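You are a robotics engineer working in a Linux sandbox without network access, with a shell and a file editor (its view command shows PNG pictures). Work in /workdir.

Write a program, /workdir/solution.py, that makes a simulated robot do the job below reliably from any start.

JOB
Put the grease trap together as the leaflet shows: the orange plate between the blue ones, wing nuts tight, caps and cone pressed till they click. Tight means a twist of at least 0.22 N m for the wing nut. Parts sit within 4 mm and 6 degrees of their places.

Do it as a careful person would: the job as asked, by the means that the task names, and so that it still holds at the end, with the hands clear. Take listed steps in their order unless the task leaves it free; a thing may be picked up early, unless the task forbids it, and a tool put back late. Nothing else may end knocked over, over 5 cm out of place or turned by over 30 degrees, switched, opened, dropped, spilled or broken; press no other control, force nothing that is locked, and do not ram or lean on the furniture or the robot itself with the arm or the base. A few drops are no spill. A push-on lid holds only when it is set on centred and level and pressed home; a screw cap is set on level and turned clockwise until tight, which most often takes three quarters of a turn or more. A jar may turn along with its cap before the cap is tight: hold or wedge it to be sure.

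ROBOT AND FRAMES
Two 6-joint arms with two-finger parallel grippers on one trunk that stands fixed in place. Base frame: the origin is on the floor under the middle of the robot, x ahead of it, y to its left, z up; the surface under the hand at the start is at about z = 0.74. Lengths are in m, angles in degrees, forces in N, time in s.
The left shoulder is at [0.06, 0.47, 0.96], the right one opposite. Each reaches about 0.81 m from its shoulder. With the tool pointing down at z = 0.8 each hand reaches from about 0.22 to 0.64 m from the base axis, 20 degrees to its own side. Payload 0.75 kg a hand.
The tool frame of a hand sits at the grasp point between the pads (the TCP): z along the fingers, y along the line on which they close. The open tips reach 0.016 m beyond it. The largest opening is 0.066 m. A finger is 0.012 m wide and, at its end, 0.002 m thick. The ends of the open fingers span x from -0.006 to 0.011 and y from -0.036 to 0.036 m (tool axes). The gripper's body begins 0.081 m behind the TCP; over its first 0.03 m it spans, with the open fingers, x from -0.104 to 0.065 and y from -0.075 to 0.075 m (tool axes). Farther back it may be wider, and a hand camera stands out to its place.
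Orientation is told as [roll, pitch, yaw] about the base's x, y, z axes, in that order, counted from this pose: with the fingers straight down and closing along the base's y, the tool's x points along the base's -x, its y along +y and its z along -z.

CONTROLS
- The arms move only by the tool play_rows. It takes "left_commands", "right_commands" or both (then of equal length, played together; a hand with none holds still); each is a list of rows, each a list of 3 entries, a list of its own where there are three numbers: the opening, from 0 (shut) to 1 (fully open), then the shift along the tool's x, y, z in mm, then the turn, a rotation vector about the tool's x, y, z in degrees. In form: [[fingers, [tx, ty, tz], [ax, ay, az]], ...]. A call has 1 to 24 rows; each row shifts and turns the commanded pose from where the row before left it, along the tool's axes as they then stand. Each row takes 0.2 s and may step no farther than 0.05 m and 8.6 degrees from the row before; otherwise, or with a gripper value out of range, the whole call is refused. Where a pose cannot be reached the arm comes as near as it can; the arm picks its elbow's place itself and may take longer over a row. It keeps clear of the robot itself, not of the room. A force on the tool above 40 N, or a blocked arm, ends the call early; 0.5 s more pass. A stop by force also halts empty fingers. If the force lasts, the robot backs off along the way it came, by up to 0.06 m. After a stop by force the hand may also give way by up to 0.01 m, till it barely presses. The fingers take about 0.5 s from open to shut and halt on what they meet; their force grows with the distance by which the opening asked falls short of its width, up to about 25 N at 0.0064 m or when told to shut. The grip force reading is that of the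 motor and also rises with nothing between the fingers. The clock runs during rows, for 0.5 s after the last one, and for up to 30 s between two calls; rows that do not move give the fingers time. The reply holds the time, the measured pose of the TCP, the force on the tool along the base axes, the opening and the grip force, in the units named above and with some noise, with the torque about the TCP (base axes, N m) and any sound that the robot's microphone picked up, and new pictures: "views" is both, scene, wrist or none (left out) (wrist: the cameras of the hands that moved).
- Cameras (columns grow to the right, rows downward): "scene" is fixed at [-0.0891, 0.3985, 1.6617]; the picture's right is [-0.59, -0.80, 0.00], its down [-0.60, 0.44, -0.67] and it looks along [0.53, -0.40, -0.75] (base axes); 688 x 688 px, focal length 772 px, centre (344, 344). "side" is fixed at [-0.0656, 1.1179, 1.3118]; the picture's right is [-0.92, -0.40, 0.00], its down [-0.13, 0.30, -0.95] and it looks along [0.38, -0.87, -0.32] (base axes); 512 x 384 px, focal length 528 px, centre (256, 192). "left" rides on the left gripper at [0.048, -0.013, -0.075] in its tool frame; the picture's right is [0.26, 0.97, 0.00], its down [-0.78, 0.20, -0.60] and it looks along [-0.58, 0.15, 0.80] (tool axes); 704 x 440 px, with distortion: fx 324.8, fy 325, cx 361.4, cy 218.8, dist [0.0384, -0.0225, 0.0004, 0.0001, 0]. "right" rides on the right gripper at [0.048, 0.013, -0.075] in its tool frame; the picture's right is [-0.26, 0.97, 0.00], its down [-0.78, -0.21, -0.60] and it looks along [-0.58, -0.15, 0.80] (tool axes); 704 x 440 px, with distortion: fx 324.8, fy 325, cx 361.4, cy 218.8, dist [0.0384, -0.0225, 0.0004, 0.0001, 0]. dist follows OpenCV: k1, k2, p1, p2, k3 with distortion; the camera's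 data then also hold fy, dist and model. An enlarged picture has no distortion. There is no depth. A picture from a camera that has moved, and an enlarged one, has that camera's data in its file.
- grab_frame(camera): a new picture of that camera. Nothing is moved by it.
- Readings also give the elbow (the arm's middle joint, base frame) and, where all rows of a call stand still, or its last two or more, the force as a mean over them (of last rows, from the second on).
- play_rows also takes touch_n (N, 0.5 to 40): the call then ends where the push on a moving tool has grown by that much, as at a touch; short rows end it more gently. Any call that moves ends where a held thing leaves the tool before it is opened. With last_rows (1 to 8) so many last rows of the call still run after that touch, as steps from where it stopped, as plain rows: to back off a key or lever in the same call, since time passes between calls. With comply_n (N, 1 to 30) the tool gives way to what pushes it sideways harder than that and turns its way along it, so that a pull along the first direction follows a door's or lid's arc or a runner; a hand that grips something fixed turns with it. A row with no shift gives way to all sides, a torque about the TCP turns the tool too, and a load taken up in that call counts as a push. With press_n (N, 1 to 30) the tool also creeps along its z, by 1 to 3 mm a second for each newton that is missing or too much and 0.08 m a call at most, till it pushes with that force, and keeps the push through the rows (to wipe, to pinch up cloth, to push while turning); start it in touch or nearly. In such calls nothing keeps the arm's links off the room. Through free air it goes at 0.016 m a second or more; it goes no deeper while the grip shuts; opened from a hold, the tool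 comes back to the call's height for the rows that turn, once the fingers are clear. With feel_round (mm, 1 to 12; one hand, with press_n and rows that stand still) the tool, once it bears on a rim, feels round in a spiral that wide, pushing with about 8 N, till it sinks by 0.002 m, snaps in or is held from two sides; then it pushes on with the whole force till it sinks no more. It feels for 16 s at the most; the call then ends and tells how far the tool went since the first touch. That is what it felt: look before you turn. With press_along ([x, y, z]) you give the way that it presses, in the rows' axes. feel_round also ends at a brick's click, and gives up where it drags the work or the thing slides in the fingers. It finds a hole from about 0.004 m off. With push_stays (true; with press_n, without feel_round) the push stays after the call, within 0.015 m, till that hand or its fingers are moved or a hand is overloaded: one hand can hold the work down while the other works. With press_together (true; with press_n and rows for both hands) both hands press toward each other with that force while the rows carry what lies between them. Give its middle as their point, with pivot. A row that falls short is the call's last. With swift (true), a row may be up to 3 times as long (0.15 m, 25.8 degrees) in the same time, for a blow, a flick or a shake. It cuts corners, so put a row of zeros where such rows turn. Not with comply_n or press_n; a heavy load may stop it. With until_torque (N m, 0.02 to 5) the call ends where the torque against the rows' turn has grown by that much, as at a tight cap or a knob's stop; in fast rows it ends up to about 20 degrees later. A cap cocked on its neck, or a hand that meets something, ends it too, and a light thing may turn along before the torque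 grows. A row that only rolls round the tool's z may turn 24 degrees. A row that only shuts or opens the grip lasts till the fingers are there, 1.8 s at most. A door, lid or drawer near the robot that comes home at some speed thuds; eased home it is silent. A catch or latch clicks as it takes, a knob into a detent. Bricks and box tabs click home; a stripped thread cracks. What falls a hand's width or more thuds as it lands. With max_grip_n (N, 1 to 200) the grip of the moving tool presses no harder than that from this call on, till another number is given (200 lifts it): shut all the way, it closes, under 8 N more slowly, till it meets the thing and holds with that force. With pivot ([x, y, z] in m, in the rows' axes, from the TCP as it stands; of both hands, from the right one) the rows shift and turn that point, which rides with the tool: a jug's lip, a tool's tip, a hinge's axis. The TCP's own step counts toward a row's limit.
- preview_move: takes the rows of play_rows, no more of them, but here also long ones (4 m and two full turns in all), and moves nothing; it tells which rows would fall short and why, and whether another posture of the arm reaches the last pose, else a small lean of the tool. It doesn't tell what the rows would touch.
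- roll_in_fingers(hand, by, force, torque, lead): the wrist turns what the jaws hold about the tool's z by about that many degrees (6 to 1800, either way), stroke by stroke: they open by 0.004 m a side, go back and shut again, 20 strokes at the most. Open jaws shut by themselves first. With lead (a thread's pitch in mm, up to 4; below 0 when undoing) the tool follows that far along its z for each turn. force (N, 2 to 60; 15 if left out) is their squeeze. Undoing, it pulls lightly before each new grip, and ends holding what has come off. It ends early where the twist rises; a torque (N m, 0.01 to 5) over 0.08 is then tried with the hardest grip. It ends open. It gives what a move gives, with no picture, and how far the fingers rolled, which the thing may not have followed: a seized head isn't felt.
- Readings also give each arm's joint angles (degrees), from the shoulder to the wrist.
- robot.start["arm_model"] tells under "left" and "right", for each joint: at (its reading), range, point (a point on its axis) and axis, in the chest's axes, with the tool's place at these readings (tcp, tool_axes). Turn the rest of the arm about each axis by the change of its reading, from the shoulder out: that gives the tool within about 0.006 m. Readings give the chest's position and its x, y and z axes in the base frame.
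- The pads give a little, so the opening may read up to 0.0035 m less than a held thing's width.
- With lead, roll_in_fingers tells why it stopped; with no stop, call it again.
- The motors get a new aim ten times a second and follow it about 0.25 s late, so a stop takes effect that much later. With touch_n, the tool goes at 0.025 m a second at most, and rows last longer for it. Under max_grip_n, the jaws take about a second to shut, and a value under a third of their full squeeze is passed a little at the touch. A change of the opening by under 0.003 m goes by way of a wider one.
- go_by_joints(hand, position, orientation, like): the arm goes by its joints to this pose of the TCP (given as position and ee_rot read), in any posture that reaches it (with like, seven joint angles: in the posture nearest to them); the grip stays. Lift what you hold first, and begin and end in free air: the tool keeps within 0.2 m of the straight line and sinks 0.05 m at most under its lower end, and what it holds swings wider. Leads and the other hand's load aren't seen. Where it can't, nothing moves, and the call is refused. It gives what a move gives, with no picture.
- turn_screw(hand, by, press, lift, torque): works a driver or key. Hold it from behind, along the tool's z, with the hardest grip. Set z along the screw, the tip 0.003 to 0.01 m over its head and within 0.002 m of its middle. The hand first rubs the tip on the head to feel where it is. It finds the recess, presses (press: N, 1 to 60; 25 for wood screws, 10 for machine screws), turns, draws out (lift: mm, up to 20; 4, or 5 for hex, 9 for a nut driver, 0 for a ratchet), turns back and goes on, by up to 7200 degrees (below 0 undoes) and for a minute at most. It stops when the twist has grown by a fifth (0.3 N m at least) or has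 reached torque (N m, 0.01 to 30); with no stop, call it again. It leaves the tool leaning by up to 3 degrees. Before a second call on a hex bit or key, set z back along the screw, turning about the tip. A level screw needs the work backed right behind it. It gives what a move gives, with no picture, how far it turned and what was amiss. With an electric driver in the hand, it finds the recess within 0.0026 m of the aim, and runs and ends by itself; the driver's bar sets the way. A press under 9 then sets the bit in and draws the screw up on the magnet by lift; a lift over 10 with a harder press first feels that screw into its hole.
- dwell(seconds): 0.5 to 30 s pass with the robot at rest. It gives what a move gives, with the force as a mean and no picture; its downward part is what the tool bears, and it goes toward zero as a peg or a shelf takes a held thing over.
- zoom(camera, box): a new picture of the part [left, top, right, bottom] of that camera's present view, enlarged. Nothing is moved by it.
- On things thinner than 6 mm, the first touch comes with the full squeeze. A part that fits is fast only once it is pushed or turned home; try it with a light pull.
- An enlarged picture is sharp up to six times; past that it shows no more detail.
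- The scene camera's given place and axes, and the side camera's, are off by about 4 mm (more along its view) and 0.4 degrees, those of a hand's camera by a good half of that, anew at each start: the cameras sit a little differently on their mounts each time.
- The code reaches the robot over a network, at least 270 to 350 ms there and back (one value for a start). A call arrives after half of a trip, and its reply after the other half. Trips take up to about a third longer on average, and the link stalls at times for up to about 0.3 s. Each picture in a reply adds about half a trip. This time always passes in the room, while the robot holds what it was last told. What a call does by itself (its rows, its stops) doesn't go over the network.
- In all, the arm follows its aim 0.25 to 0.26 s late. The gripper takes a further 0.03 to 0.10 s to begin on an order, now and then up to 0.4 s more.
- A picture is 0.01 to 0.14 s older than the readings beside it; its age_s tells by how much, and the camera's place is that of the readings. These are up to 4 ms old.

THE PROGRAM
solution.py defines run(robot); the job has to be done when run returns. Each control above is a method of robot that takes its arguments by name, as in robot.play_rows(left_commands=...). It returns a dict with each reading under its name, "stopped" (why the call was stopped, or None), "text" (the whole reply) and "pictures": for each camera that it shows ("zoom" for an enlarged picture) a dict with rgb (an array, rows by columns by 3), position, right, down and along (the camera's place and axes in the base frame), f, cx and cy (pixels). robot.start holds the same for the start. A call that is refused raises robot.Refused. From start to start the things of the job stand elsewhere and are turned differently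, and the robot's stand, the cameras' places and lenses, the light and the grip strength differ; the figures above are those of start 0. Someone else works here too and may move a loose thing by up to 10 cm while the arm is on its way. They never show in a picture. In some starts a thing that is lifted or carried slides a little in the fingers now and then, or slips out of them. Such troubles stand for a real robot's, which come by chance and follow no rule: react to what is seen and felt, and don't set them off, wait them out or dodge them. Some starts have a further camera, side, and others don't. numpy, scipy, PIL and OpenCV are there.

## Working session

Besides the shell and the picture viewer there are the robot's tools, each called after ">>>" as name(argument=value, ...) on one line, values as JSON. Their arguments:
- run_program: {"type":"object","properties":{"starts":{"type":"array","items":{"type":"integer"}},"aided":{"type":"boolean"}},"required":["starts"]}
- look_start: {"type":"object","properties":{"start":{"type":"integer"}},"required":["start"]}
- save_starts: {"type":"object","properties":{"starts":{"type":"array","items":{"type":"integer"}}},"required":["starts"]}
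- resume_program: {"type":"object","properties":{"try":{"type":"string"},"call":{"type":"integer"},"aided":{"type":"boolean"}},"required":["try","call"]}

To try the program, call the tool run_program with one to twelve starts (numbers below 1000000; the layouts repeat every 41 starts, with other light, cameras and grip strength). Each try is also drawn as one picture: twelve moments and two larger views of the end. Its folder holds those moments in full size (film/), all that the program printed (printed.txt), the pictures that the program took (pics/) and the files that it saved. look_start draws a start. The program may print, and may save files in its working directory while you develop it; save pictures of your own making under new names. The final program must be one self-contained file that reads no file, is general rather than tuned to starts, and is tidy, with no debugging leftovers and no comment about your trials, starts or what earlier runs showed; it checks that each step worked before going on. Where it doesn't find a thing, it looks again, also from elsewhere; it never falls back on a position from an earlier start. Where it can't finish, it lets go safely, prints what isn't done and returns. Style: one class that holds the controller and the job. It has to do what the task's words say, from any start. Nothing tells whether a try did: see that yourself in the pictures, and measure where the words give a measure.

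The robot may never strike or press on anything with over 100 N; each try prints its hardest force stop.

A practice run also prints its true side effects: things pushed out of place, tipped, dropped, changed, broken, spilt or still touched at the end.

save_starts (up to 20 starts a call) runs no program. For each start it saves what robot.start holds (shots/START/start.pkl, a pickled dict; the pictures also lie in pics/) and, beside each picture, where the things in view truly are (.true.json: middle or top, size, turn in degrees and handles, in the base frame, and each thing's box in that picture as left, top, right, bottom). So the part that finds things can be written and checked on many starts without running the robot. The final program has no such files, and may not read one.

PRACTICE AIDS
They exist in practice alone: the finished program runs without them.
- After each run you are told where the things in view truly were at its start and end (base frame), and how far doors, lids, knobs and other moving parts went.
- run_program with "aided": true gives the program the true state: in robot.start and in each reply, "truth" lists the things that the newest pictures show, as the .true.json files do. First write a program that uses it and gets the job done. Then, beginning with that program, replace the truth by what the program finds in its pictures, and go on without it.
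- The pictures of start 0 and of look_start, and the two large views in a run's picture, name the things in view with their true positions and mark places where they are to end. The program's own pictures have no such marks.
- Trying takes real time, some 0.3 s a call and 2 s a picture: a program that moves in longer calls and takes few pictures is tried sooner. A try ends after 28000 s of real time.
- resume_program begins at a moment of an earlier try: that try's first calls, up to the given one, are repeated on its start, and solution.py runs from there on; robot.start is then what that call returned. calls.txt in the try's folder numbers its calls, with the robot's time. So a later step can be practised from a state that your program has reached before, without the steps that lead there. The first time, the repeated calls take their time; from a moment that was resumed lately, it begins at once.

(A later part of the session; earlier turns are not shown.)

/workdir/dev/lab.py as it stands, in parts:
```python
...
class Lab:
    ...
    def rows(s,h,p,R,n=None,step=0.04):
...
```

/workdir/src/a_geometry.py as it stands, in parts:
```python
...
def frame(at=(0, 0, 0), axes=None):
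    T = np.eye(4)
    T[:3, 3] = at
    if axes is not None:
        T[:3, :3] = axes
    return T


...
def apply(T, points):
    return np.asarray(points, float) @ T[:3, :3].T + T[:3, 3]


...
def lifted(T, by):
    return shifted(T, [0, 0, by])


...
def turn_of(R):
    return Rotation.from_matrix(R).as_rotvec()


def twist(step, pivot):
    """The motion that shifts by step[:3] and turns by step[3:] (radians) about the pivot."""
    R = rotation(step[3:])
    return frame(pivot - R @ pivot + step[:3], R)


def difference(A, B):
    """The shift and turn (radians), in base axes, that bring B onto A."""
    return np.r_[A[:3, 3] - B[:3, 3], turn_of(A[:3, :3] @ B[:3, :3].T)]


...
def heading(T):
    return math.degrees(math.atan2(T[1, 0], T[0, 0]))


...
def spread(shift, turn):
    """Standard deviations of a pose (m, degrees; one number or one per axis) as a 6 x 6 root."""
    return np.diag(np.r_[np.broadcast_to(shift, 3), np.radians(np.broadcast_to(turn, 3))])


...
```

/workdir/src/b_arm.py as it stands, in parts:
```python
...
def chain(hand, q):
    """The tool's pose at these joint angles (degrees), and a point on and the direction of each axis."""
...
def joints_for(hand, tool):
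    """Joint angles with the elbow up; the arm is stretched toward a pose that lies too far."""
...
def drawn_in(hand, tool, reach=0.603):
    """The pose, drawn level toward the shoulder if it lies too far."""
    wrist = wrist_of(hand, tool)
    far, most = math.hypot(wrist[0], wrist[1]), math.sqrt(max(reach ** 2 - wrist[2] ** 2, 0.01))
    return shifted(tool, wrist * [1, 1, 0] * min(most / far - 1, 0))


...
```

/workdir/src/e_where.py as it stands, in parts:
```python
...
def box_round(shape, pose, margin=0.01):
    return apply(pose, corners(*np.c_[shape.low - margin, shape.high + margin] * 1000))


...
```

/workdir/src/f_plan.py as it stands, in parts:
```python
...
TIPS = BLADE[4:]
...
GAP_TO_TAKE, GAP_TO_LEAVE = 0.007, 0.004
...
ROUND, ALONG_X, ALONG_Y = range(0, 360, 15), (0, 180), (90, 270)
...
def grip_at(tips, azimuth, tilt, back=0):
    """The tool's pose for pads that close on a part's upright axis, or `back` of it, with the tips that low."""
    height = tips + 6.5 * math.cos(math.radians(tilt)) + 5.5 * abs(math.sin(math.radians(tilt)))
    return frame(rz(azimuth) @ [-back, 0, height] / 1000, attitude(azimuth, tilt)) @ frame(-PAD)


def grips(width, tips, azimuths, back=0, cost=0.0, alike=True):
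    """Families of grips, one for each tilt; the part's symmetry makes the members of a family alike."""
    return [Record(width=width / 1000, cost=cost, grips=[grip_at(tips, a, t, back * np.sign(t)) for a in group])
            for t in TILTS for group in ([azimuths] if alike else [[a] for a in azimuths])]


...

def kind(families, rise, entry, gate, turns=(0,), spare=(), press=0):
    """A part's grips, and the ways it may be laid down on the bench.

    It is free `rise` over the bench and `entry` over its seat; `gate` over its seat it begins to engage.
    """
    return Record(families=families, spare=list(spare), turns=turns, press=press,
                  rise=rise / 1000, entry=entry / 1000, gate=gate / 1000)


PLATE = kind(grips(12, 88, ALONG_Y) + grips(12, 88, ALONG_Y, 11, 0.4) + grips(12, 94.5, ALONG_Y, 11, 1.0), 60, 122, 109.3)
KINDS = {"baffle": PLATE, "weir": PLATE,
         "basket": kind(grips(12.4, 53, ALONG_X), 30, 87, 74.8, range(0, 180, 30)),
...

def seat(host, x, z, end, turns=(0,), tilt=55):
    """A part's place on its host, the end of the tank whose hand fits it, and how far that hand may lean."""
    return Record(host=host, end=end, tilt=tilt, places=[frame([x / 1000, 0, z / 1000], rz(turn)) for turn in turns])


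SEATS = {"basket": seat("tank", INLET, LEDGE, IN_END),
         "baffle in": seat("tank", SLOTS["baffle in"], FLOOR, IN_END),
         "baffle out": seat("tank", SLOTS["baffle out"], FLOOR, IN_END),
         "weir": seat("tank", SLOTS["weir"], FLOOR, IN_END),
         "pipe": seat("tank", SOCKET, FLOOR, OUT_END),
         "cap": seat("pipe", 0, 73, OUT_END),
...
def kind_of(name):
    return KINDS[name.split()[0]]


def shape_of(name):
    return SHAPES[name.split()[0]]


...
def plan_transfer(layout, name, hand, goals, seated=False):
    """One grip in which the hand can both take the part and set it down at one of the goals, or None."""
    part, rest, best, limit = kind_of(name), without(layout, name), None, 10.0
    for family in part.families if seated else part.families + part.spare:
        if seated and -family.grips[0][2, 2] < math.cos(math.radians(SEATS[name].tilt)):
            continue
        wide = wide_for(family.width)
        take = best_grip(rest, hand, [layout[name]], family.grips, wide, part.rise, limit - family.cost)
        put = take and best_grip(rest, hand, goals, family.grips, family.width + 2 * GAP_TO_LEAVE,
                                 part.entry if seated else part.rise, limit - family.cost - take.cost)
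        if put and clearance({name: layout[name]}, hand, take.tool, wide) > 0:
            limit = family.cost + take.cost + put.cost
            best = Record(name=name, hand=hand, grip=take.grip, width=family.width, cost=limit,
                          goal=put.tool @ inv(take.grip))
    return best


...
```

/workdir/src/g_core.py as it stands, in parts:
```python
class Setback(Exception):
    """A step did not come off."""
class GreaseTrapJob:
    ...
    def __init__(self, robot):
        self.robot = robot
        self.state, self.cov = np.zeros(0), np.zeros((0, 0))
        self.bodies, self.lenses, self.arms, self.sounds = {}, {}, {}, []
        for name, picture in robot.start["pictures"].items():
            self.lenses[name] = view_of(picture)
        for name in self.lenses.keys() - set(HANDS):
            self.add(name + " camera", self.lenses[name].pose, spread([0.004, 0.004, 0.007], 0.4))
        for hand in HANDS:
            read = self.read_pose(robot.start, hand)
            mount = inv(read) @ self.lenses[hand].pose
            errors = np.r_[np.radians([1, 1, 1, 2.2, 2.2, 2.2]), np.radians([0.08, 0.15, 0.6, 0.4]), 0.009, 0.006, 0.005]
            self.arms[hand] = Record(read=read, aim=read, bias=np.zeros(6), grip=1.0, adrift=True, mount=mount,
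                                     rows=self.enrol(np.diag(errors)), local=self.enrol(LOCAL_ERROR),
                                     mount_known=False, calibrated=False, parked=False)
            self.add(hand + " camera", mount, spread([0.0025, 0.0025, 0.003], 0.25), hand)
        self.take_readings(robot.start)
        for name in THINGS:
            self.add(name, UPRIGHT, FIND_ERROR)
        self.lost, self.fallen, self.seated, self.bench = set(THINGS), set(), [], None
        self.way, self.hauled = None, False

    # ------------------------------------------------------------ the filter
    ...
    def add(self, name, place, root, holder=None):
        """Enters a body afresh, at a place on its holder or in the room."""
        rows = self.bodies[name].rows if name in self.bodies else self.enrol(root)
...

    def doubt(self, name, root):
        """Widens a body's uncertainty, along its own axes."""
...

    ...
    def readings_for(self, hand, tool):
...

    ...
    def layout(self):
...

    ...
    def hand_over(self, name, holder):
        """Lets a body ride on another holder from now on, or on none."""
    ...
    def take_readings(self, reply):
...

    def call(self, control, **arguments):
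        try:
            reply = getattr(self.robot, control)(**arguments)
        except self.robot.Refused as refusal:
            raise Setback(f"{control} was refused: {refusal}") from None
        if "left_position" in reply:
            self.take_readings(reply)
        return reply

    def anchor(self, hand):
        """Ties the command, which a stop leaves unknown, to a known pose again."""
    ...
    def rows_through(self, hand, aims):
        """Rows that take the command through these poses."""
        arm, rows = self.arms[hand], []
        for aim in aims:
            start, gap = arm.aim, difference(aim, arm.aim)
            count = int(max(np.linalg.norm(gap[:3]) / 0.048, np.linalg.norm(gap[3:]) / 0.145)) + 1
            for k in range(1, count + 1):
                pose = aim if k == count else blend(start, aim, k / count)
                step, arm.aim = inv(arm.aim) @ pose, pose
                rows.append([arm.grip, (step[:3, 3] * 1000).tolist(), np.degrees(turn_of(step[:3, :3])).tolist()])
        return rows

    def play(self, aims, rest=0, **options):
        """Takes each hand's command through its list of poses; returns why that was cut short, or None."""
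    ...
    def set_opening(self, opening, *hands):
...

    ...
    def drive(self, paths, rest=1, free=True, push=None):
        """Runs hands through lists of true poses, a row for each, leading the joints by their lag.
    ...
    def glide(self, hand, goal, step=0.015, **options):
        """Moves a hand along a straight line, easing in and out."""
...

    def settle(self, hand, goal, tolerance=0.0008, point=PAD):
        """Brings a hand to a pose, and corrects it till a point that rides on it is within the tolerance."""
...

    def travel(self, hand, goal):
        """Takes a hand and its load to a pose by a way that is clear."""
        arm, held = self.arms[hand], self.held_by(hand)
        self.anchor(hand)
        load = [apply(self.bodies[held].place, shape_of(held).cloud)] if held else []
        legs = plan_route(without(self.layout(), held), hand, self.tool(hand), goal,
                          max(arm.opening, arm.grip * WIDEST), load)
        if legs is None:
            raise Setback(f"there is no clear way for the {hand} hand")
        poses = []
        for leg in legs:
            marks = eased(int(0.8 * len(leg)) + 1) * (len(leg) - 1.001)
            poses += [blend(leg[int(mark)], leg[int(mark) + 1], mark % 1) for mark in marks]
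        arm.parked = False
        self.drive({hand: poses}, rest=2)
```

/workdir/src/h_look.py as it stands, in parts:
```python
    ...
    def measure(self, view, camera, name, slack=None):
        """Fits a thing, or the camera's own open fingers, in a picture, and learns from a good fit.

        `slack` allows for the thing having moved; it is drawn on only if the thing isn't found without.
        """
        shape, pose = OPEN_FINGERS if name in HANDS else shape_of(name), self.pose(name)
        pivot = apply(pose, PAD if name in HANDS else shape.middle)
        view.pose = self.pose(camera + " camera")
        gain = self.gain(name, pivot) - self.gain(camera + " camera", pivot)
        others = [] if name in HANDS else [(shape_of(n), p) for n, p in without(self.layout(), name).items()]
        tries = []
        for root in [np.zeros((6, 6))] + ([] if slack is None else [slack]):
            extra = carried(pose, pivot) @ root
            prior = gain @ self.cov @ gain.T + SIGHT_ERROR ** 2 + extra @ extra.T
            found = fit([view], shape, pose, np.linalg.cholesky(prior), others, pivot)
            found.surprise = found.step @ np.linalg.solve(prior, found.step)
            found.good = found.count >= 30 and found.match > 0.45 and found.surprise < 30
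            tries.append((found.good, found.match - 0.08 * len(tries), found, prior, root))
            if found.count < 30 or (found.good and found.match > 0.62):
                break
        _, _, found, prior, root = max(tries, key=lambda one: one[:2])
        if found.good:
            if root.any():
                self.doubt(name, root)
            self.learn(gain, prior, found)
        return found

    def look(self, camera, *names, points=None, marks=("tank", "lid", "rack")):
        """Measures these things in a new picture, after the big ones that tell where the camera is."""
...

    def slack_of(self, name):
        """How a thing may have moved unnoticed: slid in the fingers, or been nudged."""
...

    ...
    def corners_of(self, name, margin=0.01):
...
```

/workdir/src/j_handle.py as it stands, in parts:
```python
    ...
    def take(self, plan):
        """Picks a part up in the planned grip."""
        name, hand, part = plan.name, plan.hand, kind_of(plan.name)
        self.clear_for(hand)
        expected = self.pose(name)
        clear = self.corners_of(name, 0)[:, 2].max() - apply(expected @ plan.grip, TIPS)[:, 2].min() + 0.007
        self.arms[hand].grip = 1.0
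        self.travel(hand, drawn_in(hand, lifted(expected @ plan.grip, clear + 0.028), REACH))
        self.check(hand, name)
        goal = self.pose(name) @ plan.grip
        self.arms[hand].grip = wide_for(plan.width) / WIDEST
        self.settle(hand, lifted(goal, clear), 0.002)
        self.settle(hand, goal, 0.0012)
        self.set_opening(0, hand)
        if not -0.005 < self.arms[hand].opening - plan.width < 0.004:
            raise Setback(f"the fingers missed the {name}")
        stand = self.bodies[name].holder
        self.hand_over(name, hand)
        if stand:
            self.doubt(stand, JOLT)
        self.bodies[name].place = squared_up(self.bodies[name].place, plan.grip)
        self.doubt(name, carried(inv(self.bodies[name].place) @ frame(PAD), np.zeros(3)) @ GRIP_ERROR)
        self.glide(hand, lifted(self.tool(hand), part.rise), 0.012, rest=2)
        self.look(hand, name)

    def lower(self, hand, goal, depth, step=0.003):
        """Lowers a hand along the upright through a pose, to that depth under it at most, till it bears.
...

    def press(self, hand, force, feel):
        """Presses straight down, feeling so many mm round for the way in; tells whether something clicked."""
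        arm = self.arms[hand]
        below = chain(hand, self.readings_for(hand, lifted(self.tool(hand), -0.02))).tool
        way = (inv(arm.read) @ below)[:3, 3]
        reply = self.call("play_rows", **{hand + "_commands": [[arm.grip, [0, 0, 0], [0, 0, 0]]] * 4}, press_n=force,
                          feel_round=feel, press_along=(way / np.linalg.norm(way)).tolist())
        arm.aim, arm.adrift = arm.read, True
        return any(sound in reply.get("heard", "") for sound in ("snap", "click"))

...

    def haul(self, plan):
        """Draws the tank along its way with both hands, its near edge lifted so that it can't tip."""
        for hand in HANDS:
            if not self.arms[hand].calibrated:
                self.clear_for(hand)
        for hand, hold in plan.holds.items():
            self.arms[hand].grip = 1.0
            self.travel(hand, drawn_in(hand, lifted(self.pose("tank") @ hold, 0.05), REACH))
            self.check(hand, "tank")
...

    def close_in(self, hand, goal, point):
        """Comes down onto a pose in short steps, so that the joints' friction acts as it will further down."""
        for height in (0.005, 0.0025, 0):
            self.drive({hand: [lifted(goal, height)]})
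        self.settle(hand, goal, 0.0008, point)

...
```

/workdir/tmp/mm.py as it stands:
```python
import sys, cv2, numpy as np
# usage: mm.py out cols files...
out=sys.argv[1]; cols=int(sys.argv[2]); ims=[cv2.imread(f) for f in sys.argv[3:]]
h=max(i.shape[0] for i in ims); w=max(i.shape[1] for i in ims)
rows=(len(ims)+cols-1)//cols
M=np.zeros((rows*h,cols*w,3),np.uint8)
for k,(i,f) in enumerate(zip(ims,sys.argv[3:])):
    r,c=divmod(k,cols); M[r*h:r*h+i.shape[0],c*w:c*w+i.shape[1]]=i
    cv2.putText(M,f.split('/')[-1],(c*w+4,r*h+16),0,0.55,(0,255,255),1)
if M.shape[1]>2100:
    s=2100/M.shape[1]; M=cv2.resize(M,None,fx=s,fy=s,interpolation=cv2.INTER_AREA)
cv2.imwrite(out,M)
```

View /workdir/runs/027_start1/film.png

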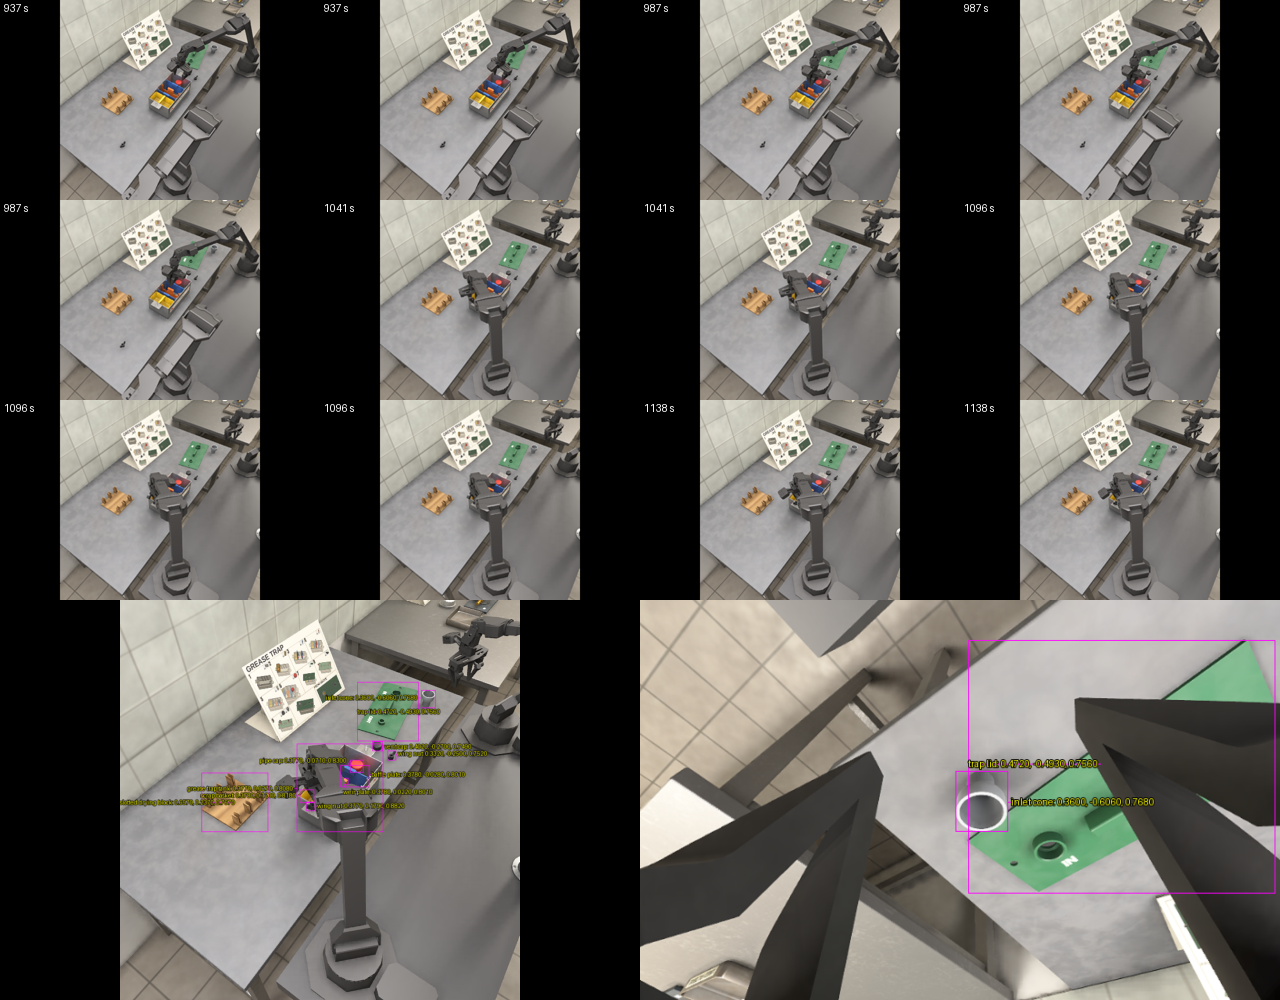

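```bash
cd /workdir; sed -n 446,470p runs/027_start1/calls.txt | cut -c1-250; sed -n 1,45p runs/026_start1/log.txt | cut -c1-200; ls runs/027_start1 runs/027_start1/film runs/027_start1/pics
```

```text
446 939.7 s dwell
447 945.8 s play_rows
448 950.7 s play_rows
449 951.1 s zoom
450 953.7 s play_rows
451 955.7 s play_rows
452 957.0 s play_rows
453 958.2 s play_rows
454 959.5 s play_rows
455 962.1 s play_rows
456 962.3 s zoom
457 969.0 s play_rows
458 974.7 s play_rows
459 976.0 s play_rows
460 976.4 s zoom
461 978.5 s play_rows
462 979.7 s play_rows
463 980.1 s zoom
464 981.3 s zoom
465 983.1 s play_rows
466 984.4 s play_rows
467 985.7 s play_rows
468 986.9 s play_rows
469 988.2 s play_rows
470 989.5 s play_rows
[446 t940 r0] TAKE lid right tilt 20 cost 1.0
[448 t951 r7]  drive r 33 to [ 0.48 -0.5   0.83] miss [1.82 0.21 4.83] [ 0.1 -0.6  0.1] F [ 0.3 -0.4  2.6] op 65.6 {'rest': 2}
[449 t951 r9] picture v085_right.jpg
[449 t951 r9]    lid        ok  m0.67 n407 s9 step [-1.52 -2.31 -1.22] [-0.78 -0.31  0.16] | est-true [ 8.73 -5.29  0.43] yaw -0 lean 0.0/0
[450 t954 r11]  drive r  4 to [ 0.48 -0.5   0.8 ] miss [0.7  0.14 0.92] [-0.3 -0.2  0. ] F [0.9 0.3 3.5] op 27.6 
[451 t956 r12]  drive r  4 to [ 0.48 -0.5   0.77] miss [-2.74  0.56 -2.11] [-0.2  0.5  0.1] F [-3.3 -0.9  2.9] op 27.6 
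[452 t957 r13]  drive r  1 to [ 0.48 -0.5   0.77] miss [-0.6   1.69 -0.71] [0.3 0.1 0.1] F [-0.3 -0.7 -5.1] op 27.6 
[453 t958 r14]  drive r  1 to [ 0.48 -0.5   0.77] miss [-0.01  0.21 -0.32] [ 0.3  0.  -0. ] F [-0.6  0.3 -4. ] op 27.6 
[454 t960 r15]  opening 0 [16.0]
[455 t962 r17]  drive r  4 to [ 0.48 -0.5   0.8 ] miss [-0.5   0.08 -1.74] [ 0.2 -0.3 -0.7] F [ 1.8  0.  -9.1] op 16.0 {'rest': 2}
[456 t962 r18] picture v086_right.jpg
[456 t962 r19]    lid        ok  m0.69 n306 s7 step [-0.23  2.19  2.69] [ 0.29  0.38 -0.1 ] | est-true [ 8.81 -4.08  2.71] yaw -0 lean 0.4/0
[456 t962 r19] INSERT lid
[459 t976 r31]  drive r 39 to [0.39 0.02 0.92] miss [ 0.46 -2.78 -5.59] [-1.2 -0.   0.3] F [0.6 1.6 0.4] op 16.0 {'rest': 2}
[460 t976 r33] picture v087_right.jpg
[460 t976 r33]    rack       ok  m0.83 n201 s4 step [-1.47 -1.7  -1.05] [-0.16 -0.16 -0.09] | est-true [11.93 -2.79  0.19] yaw -0 lean 0.1/0
[460 t976 r33]    lid        ok  m0.65 n307 s1 step [ 0.18  0.09 -0.17] [ 0.01 -0.27  0.05] | est-true [10.64 -5.87  2.83] yaw 0 lean 1.1/1
[461 t978 r35]  drive r  1 to [0.39 0.02 0.91] miss [ 0.64 -1.02 -5.29] [-0.5  0.2 -0.2] F [10.6 14.5 -3.6] op 16.0 
[462 t979 r36]  drive r  1 to [0.39 0.02 0.91] miss [ 0.03 -0.52  0.18] [-0.1 -0.1 -0.1] F [ 2.6  4.  -6. ] op 16.0 
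[463 t979 r38] picture v088_scene.jpg
[463 t979 r38]    tank       ok  m0.71 n184 s15 step [ 0.   -1.44 -0.14] [-0.06 -0.31 -0.25] | est-true [ 8.79 -6.56  0.47] yaw -0 lean 0.0/0
[463 t979 r39]    lid        ok  m0.71 n681 s20 step [-1.76  1.37 -3.11] [ 0.28  0.18 -0.27] | est-true [ 9.39 -6.01 -0.26] yaw 0 lean 0.2/0
[464 t979 r41] picture v089_right.jpg
[464 t979 r41]    lid        ok  m0.69 n306 s1 step [ 0.13 -0.05  0.03] [ 0.01 -0.15  0.01] | est-true [ 8.91 -5.09 -0.42] yaw 0 lean 0.2/0
[465 t983 r43]  drive r  1 to [0.39 0.02 0.91] miss [-0.96  0.46  0.49] [ 0.  -0.1  0.3] F [ 6.4 10.3 -4.8] op 16.0 
[466 t984 r44]  drive r  1 to [0.39 0.02 0.91] miss [-0.2  -0.33  0.41] [ 0.1  0.2 -0.3] F [-0.3 -0.5 -0.9] op 16.0 
[467 t985 r46]  drive r  1 to [0.39 0.02 0.91] miss [ 0.09 -0.45  0.33] [ 0.   0.1 -0. ] F [-5.1 -7.  -2.4] op 16.0 
[468 t986 r47]  drive r  1 to [0.39 0.02 0.9 ] miss [ 0.25 -0.72 -0.68] [ 0.1 -0.1 -0.2] F [1.5 2.  0.7] op 16.0 {'free': False}
[469 t988 r48]  drive r  1 to [0.39 0.02 0.9 ] miss [ 0.46 -0.48  1.23] [-0.2  0.1 -0. ] F [ -7.8 -11.   -3. ] op 16.0 {'free': False}
[470 t989 r49]  drive r  1 to [0.39 0.02 0.9 ] miss [ 0.73 -0.36  0.04] [-0.1 -0.1 -0.3] F [ 2.8  3.1 -0.2] op 16.0 {'free': False}
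[471 t990 r50]  drive r  1 to [0.39 0.02 0.89] miss [1.2  0.08 2.12] [ 0.2 -0.4 -0.1] F [1.1 1.1 1.4] op 16.0 {'free': False}
[472 t992 r51]  drive r  1 to [0.39 0.02 0.89] miss [1.19 0.27 2.46] [ 0.1 -0.3 -0.1] F [1.3 1.7 1. ] op 16.0 {'free': False}
[473 t993 r53]  drive r  1 to [0.39 0.02 0.89] miss [0.99 0.17 2.5 ] [ 0.1 -0.3 -0.2] F [0.3 0.7 0.6] op 16.0 {'free': False}
[474 t994 r54]  drive r  1 to [0.39 0.02 0.89] miss [ 0.84 -0.11  1.81] [ 0.2 -0.3 -0.1] F [1.5 0.6 1.7] op 16.0 {'free': False}
[475 t996 r55]  drive r  1 to [0.39 0.02 0.89] miss [ 0.53 -0.54  1.55] [ 0.  -0.2 -0. ] F [-1.9 -1.9  0.2] op 16.0 {'free': False}
[476 t997 r56]  drive r  1 to [0.39 0.02 0.88] miss [1.2  0.38 2.82] [ 0.2 -0.4  0. ] F [ 1.7 -0.1  2.1] op 16.0 {'free': False}
[477 t998 r58]  drive r  1 to [0.39 0.02 0.88] miss [1.18 0.7  5.3 ] [ 0.4 -0.4  0. ] F [1.3 1.6 6.7] op 16.0 {'free': False}
[477 t998 r58] RESTS 0.000561167506143434
[478 t1000 r60]  drive r  1 to [0.39 0.02 0.89] miss [-0.09 -0.32  0.21] [-0.1  0.1  0. ] F [-2.2 -2.6 -4.1] op 16.0 {'free': False}
[479 t1001 r61]  opening 21.8 [21.8]
[480 t1003 r63]  drive r  7 to [0.39 0.02 0.92] miss [1.69 0.99 6.21] [ 0.3 -0.5 -0.1] F [ 1.  0. -5.] op 21.8 
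[481 t1005 r64]  drive r  2 to [0.39 0.02 0.94] miss [-0.62 -0.56  2.02] [ 0.  -0.2 -0.1] F [-0.2 -0.6 -4.5] op 66.2 {'rest': 2}
[482 t1005 r66] picture v090_right.jpg
[482 t1005 r66]    rack       ok  m0.81 n310 s2 step [-1.26 -0.65 -0.66] [ 0.02 -0.01 -0.05] | est-true [11.52 -4.2   0.18] yaw -0 lean 0.1/0
[482 t1005 r66]    lid        ok  m0.73 n312 s4 step [0.76 1.5  0.89] [ 0.06 -0.23 -0.74] | est-true [ 8.61 -5.41 -0.14] yaw -1 lean 0.3/0
runs/027_start1:
calls.txt
cp_554_t1137.4_three_strokes.json
cp_554_t1137.4_three_strokes.pkl
film
film.png
log.txt
pics
printed.txt
solution.py

runs/027_start1/film:
00_937s.png
01_937s.png
02_987s.png
03_987s.png
04_987s.png
05_1041s.png
06_1041s.png
07_1096s.png
08_1096s.png
09_1096s.png
10_1138s.png
11_1138s.png

runs/027_start1/pics:
571_zoom.json
571_zoom.png
575_zoom.json
575_zoom.png
578_zoom.json
578_zoom.png
583_zoom.json
583_zoom.png
588_zoom.json
588_zoom.png
593_zoom.json
593_zoom.png
596_zoom.json
596_zoom.png
600_zoom.json
600_zoom.png
605_zoom.json
605_zoom.png
609_zoom.json
609_zoom.png
612_zoom.json
612_zoom.png
616_zoom.json
616_zoom.png
```

```bash
cd /workdir; paste <(sed -n 446,506p runs/026_start1/calls.txt) <(sed -n 446,506p runs/027_start1/calls.txt) | cut -c1-200; python3 tmp/mm.py tmp/m.png 2 runs/027_start1/film/02_987s.png runs/027_start1/pics/612_zoom.png
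```

```text
446 939.7 s dwell	446 939.7 s dwell
447 945.8 s play_rows	447 945.8 s play_rows
448 950.7 s play_rows	448 950.7 s play_rows
449 951.1 s zoom	449 951.1 s zoom
450 953.7 s play_rows	450 953.7 s play_rows
451 955.7 s play_rows	451 955.7 s play_rows
452 957.0 s play_rows	452 957.0 s play_rows
453 958.2 s play_rows	453 958.2 s play_rows
454 959.5 s play_rows	454 959.5 s play_rows
455 961.7 s play_rows	455 962.1 s play_rows
456 962.0 s zoom	456 962.3 s zoom
457 968.7 s play_rows	457 969.0 s play_rows
458 974.4 s play_rows	458 974.7 s play_rows
459 975.6 s play_rows	459 976.0 s play_rows
460 976.0 s zoom	460 976.4 s zoom
461 978.0 s play_rows	461 978.5 s play_rows
462 979.3 s play_rows	462 979.7 s play_rows
463 979.7 s zoom	463 980.1 s zoom
464 980.9 s zoom	464 981.3 s zoom
465 982.7 s play_rows	465 983.1 s play_rows
466 984.0 s play_rows	466 984.4 s play_rows
467 985.3 s play_rows	467 985.7 s play_rows
468 986.5 s play_rows	468 986.9 s play_rows
469 987.8 s play_rows	469 988.2 s play_rows
470 989.1 s play_rows	470 989.5 s play_rows
471 990.3 s play_rows	471 990.7 s play_rows
472 991.6 s play_rows	472 992.0 s play_rows
473 992.9 s play_rows	473 993.4 s play_rows
474 994.2 s play_rows	474 994.6 s play_rows
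475 995.5 s play_rows	475 995.9 s play_rows
476 996.7 s play_rows	476 997.1 s play_rows
477 998.1 s play_rows	477 998.5 s play_rows
478 999.5 s play_rows	478 999.9 s play_rows
479 1000.8 s play_rows	479 1001.2 s play_rows
480 1003.3 s play_rows	480 1003.7 s play_rows
481 1004.9 s play_rows	481 1005.3 s play_rows
482 1005.4 s zoom	482 1005.8 s zoom
483 1007.8 s dwell	483 1008.2 s dwell
484 1013.9 s play_rows	484 1014.3 s play_rows
485 1015.3 s play_rows	485 1015.6 s play_rows
486 1021.3 s play_rows	486 1021.4 s play_rows
487 1024.5 s play_rows	487 1024.6 s play_rows
488 1024.9 s zoom	488 1025.0 s zoom
489 1027.4 s play_rows	489 1027.6 s play_rows
490 1029.1 s play_rows	490 1029.2 s play_rows
491 1030.4 s play_rows	491 1030.7 s play_rows
492 1031.7 s play_rows	492 1031.9 s play_rows
493 1034.0 s play_rows	493 1034.2 s play_rows
494 1034.4 s zoom	494 1034.7 s zoom
495 1040.7 s play_rows	495 1040.9 s play_rows
496 1042.6 s play_rows	496 1042.8 s play_rows
497 1042.9 s zoom	497 1043.2 s zoom
498 1044.7 s play_rows	498 1045.0 s play_rows
499 1045.1 s zoom	499 1045.3 s zoom
500 1046.1 s zoom	500 1046.3 s zoom
501 1047.6 s play_rows	501 1047.9 s play_rows
502 1049.0 s play_rows	502 1049.2 s play_rows
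503 1050.3 s play_rows	503 1050.5 s play_rows
504 1051.5 s play_rows	504 1051.8 s play_rows
505 1053.0 s dwell	505 1053.2 s dwell
506 1058.6 s play_rows	506 1059.8 s play_rows
```

View /workdir/tmp/m.png

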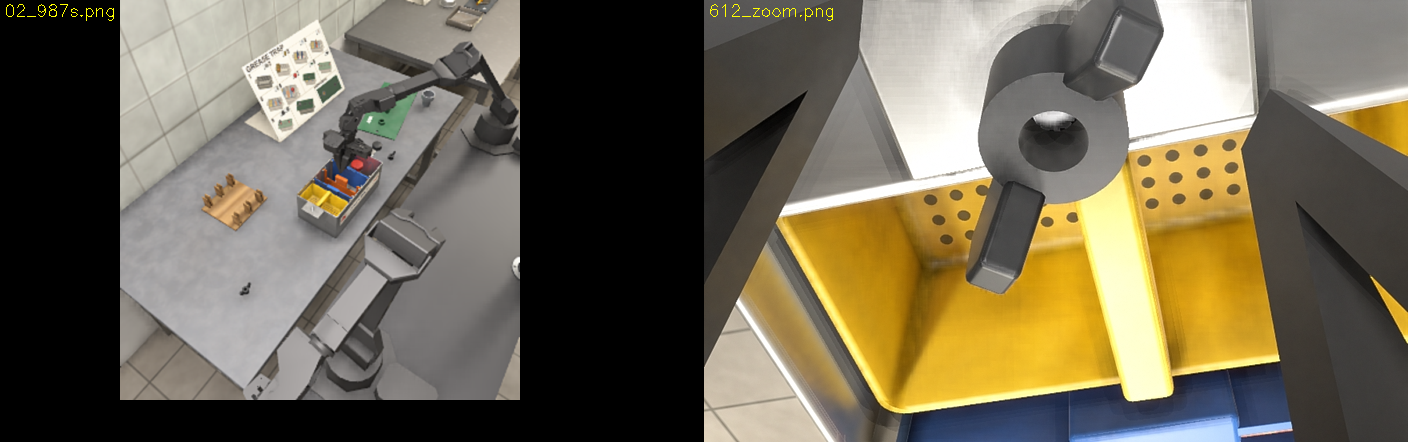

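```bash
cd /workdir; cp -r src /workdir/tmp/src_ctx5; python3 - <<'E'
def sub(p,a,b,n=1):
    s=open(p).read(); assert a in s,(p,a); open(p,'w').write(s.replace(a,b) if n==0 else s.replace(a,b,n))
P='src/f_plan.py'
sub(P,'''def kind(families, rise, entry, gate, turns=(0,), spare=(), press=0):
    """A part's grips, and the ways it may be laid down on the bench.

    It is free `rise` over the bench and `entry` over its seat; `gate` over its seat it begins to engage.
    """
    return Record(families=families, spare=list(spare), turns=turns, press=press,
                  rise=rise / 1000, entry=entry / 1000, gate=gate / 1000)
''','''def kind(families, rise, entry, gate, home=3, turns=(0,), spare=(), press=()):
    """A part's grips, the ways it may be laid down on the bench and the forces (N) that may press it in.

    It is free `rise` over the bench and `entry` over its seat; `gate` over its seat it begins to engage,
    and under `home` it is in. Where there is no such height, only its click tells that.
    """
    return Record(families=families, spare=list(spare), turns=turns, press=press,
                  rise=rise / 1000, entry=entry / 1000, gate=gate / 1000, home=home and home / 1000)
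''')
s=open(P).read(); a=s.index('KINDS = {'); b=s.index('def seat(')
s=s[:a]+'''SNAP = (9, 17, 26)
KINDS = {"baffle": PLATE, "weir": PLATE,
         "basket": kind(grips(12.4, 53, ALONG_X), 30, 87, 74.8, turns=range(0, 180, 30)),
         "pipe": kind(grips(31, 74, ROUND), 30, 122, 21.3, press=(9, 15)),
         "cap": kind(grips(40.8, 2.5, ROUND), 35, 50, 12, None, press=SNAP),
         "lid": kind(grips(16, 10, ALONG_X, alike=False), 30, 32, 18.8, turns=range(0, 360, 30)),
         "nut": kind(grips(19, 2.5, ALONG_X), 35, 28, 14, 11.3, range(0, 180, 15), grips(41.6, 9, ALONG_Y, cost=1.5), (5,)),
         "cone": kind(grips(52, 39, ROUND), 30, 30, 15.2, None, press=SNAP),
         "vent": kind(grips(36.2, 2.5, ROUND), 35, 28, 11.5, None, press=SNAP)}
NUT_GRIP, NUT_OPENING, NUT_TORQUE = grip_at(4.5, 0, 0) @ frame([0.002, 0, 0]), 0.057, 0.33


'''+s[b:]
s=s.replace('''            best = Record(name=name, hand=hand, grip=take.grip, width=family.width, cost=limit,
                          goal=put.tool @ inv(take.grip))''','''            best = Record(name=name, hand=hand, grip=take.grip, width=family.width, cost=limit, failures=0,
                          origin=layout[name], goal=put.tool @ inv(take.grip), place=None)''')
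open(P,'w').write(s)
P='src/g_core.py'
sub(P,'''        self.way, self.hauled = None, False
''','''        self.way, self.hauled, self.plan = None, False, None
''')
sub(P,'''        if "left_position" in reply:
            self.take_readings(reply)
''','''        if "left_position" in reply:
            self.take_readings(reply)
        self.clicks += any(sound in str(reply.get("heard")) for sound in ("snap", "click"))
''')
sub(P,'self.bodies, self.lenses, self.arms, self.sounds = {}, {}, {}, []','self.bodies, self.lenses, self.arms, self.clicks = {}, {}, {}, 0')
sub(P,'''            start, gap = arm.aim, difference(aim, arm.aim)
            count = int(max(np.linalg.norm(gap[:3]) / 0.048, np.linalg.norm(gap[3:]) / 0.145)) + 1
''','''            start, gap = arm.aim, difference(aim, arm.aim)
            rolls = np.allclose(aim[:3, 2:], start[:3, 2:], atol=1e-9)
            count = int(max(np.linalg.norm(gap[:3]) / 0.048, np.linalg.norm(gap[3:]) / (0.41 if rolls else 0.145))) + 1
''')
sub(P,'''                rows.append([arm.grip, (step[:3, 3] * 1000).tolist(), np.degrees(turn_of(step[:3, :3])).tolist()])
''','''                rows.append([arm.grip, *np.round([step[:3, 3] * 1000, np.degrees(turn_of(step[:3, :3]))], 5).tolist()])
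''')
sub(P,'''        arm.parked = False
        self.drive({hand: poses}, rest=2)''','''        arm.parked = False
        self.drive({hand: poses}, rest=2)
        if held:
            self.doubt(held, self.slack_of(held) / 12)''')
sub('src/h_look.py','found.surprise < 30','found.surprise < 36')
P='src/j_handle.py'
s=open(P).read()
a=s.index('    def press('); b=s.index('    def haul(')
s=s[:a]+'''    def press(self, hand, force):
        """Presses straight down, feeling round for the way in."""
        arm = self.arms[hand]
        below = chain(hand, self.readings_for(hand, lifted(self.tool(hand), -0.02))).tool
        way = (inv(arm.read) @ below)[:3, 3]
        self.call("play_rows", **{hand + "_commands": [[arm.grip, [0, 0, 0], [0, 0, 0]]] * 4}, press_n=force,
                  feel_round=4, press_along=(way / np.linalg.norm(way)).tolist())
        arm.adrift = True
        self.anchor(hand)

    def withdraw(self, hand, top):
        """Lifts open fingers straight up till they are clear of that height."""
        tool = self.tool(hand)
        clear = max(top - apply(tool, TIPS)[:, 2].min() + 0.008, 0.002)
        self.glide(hand, lifted(tool, clear), 0.008)
        self.arms[hand].grip = 1.0
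        self.travel(hand, drawn_in(hand, lifted(tool, clear + 0.025), REACH))

    def let_go(self, plan):
        """Eases off, opens the fingers and lifts them clear of the part."""
        name, hand = plan.name, plan.hand
        self.drive({hand: [self.tool(hand)]}, free=False)
        self.hand_over(name, None)
        self.plan = None
        self.set_opening(plan.width + 2 * GAP_TO_LEAVE, hand)
        self.withdraw(hand, self.corners_of(name, 0)[:, 2].max())

    def set_down(self, plan):
        """Stands the held part on the planned spot of the bench or the rack."""
        name, hand = plan.name, plan.hand
        self.travel(hand, lifted(plan.goal @ inv(self.bodies[name].place), kind_of(name).rise))
        self.look(hand, name)
        goal = plan.goal @ inv(self.bodies[name].place)
        self.glide(hand, lifted(goal, 0.004))
        self.lower(hand, goal, 0.009)
        self.let_go(plan)
        pose = self.pose(name)
        self.add(name, frame([*pose[:2, 3], plan.goal[2, 3]], rz(heading(pose))),
                 spread([0.003, 0.003, 0.0003], [0.1, 0.1, 3]))
        self.look(hand, name)

'''+s[b:s.index('    def close_in(')].rstrip()+'\n'
s=s.replace('''        self.hand_over(name, hand)
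        if stand:''','''        self.hand_over(name, hand)
        self.plan = plan
        if stand:''')
open(P,'w').write(s)
open('src/k_fit.py','w').write('''    # ------------------------------------------------------------ fitting parts

    def over_seat(self, plan, height=0.0):
        """The hand's pose that has its part so high over the seat."""
        return lifted(self.pose(SEATS[plan.name].host) @ plan.place @ inv(self.bodies[plan.name].place), height)

    def height_of(self, plan):
        """How high the part is over its seat."""
        return (inv(self.pose(SEATS[plan.name].host) @ plan.place) @ self.pose(plan.name))[2, 3]

    def study(self, plan):
        """Measures the held part and its seat from both sides; either may turn out to have moved."""
        name, host = plan.name, SEATS[plan.name].host
        mouth = lifted(self.pose(host) @ plan.place, kind_of(name).gate)
        points = np.vstack([self.corners_of(name), box_round(shape_of(name), mouth, 0.04)])
        names = list(dict.fromkeys(("tank", host, name)))
        looks = [self.look("scene", *names, marks=(), points=points), self.look(plan.hand, *names, marks=())]
        if not any(fits[own].good for fits in looks for own in names[:-1]):
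            if any(fits[own].count > 60 and fits[own].match < 0.3 for fits in looks for own in names[:-1]):
                self.lost.add("tank")
                raise Setback("the tank is not where it was")
        if not any(fits[name].good for fits in looks):
            raise Setback(f"the {name} has slid in the fingers")

    def close_in(self, plan):
        """Comes down to just over the seat's mouth in short steps, so that the joints' friction acts as further down."""
        hand, gate = plan.hand, kind_of(plan.name).gate
        self.settle(hand, self.over_seat(plan, gate + 0.01), 0.002, self.bodies[plan.name].place[:3, 3])
        self.study(plan)
        for height in (0.008, 0.0055, 0.003):
            self.drive({hand: [self.over_seat(plan, gate + height)]})
        self.settle(hand, self.over_seat(plan, gate + 0.003), 0.0008, self.bodies[plan.name].place[:3, 3])

    def slide_home(self, plan):
        """Lets a loose part down into its seat; tells whether it got there."""
        hand, part = plan.hand, kind_of(plan.name)
        if self.lower(hand, self.over_seat(plan, part.gate), 0.011) > -0.004:
            return False
        if part.gate > 0.03:
            self.lower(hand, self.over_seat(plan, 0.004), 0, 0.01)
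        self.lower(hand, self.over_seat(plan), 0.009)
        if self.height_of(plan) > part.home:
            self.look(hand, plan.name, "tank", marks=())
        return self.height_of(plan) < part.home

    def press_home(self, plan):
        """Presses a close-fitting part into its seat, harder each time; tells whether it got there."""
        part, clicks = kind_of(plan.name), self.clicks
        for force in part.press:
            self.press(plan.hand, force)
            if self.clicks > clicks:
                return True
            self.look(plan.hand, plan.name, SEATS[plan.name].host, marks=())
            if part.home and self.height_of(plan) < part.home:
                return True
            if self.height_of(plan) > part.gate - 0.002:
                break
        return False

    def insert(self, plan):
        """Brings the held part over its seat and puts it in."""
        name, hand, part = plan.name, plan.hand, kind_of(plan.name)
        self.travel(hand, self.over_seat(plan, part.entry))
        self.look(hand, SEATS[name].host, name)
        for _ in range(3):
            self.close_in(plan)
            if self.press_home(plan) if part.press else self.slide_home(plan):
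                return
            self.study(plan)
            self.glide(hand, lifted(self.tool(hand), part.gate + 0.008 - self.height_of(plan)), 0.008, free=False)
        raise Setback(f"the {name} doesn't go into its place")

    def roll(self, hand, angle, rows, **options):
        """Rolls a hand clockwise about its own axis; returns why that was cut short, or None."""
        start = self.arms[hand].aim
        return self.play({hand: [start @ frame(axes=rz(angle * k / rows)) for k in range(1, rows + 1)]}, **options)

    def twist_of(self, hand):
        """The torque (N m) that the last joint's motor exerts."""
        arm = self.arms[hand]
        return math.radians(joints_for(hand, arm.aim)[5] - arm.q[5]) * STIFFNESS[5]

    def start_thread(self, plan):
        """Gives the held nut its first turn, pushing lightly, and lets it ride on the tank."""
        name, hand = plan.name, plan.hand
        axis, start = self.pose(name)[:3, 3], self.tool(hand)
        angles = np.radians(np.arange(7.5, max(100 - self.arms[hand].q[5], 30), 7.5))
        self.drive({hand: [lifted(twist(np.r_[0, 0, 0, 0, 0, -angle], axis) @ start, -0.002) for angle in angles]}, free=False)
        self.drive({hand: [self.tool(hand)]}, free=False)
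        turn = heading(inv(self.pose("tank")) @ self.pose(name))
        place = frame(plan.place[:3, 3] + [0, 0, self.height_of(plan)], rz(turn))
        self.add(name, place, spread([0.0007, 0.0007, 0.001], [0.7, 0.7, 3]), "tank")
        self.plan = None
''')
E
git -C /workdir status >/dev/null 2>&1 || (cd /workdir && git init -q 2>/dev/null; true); which git
```

```text
which: no git in (/usr/local/sbin:/usr/local/bin:/usr/sbin:/usr/bin:/sbin:/bin)
```

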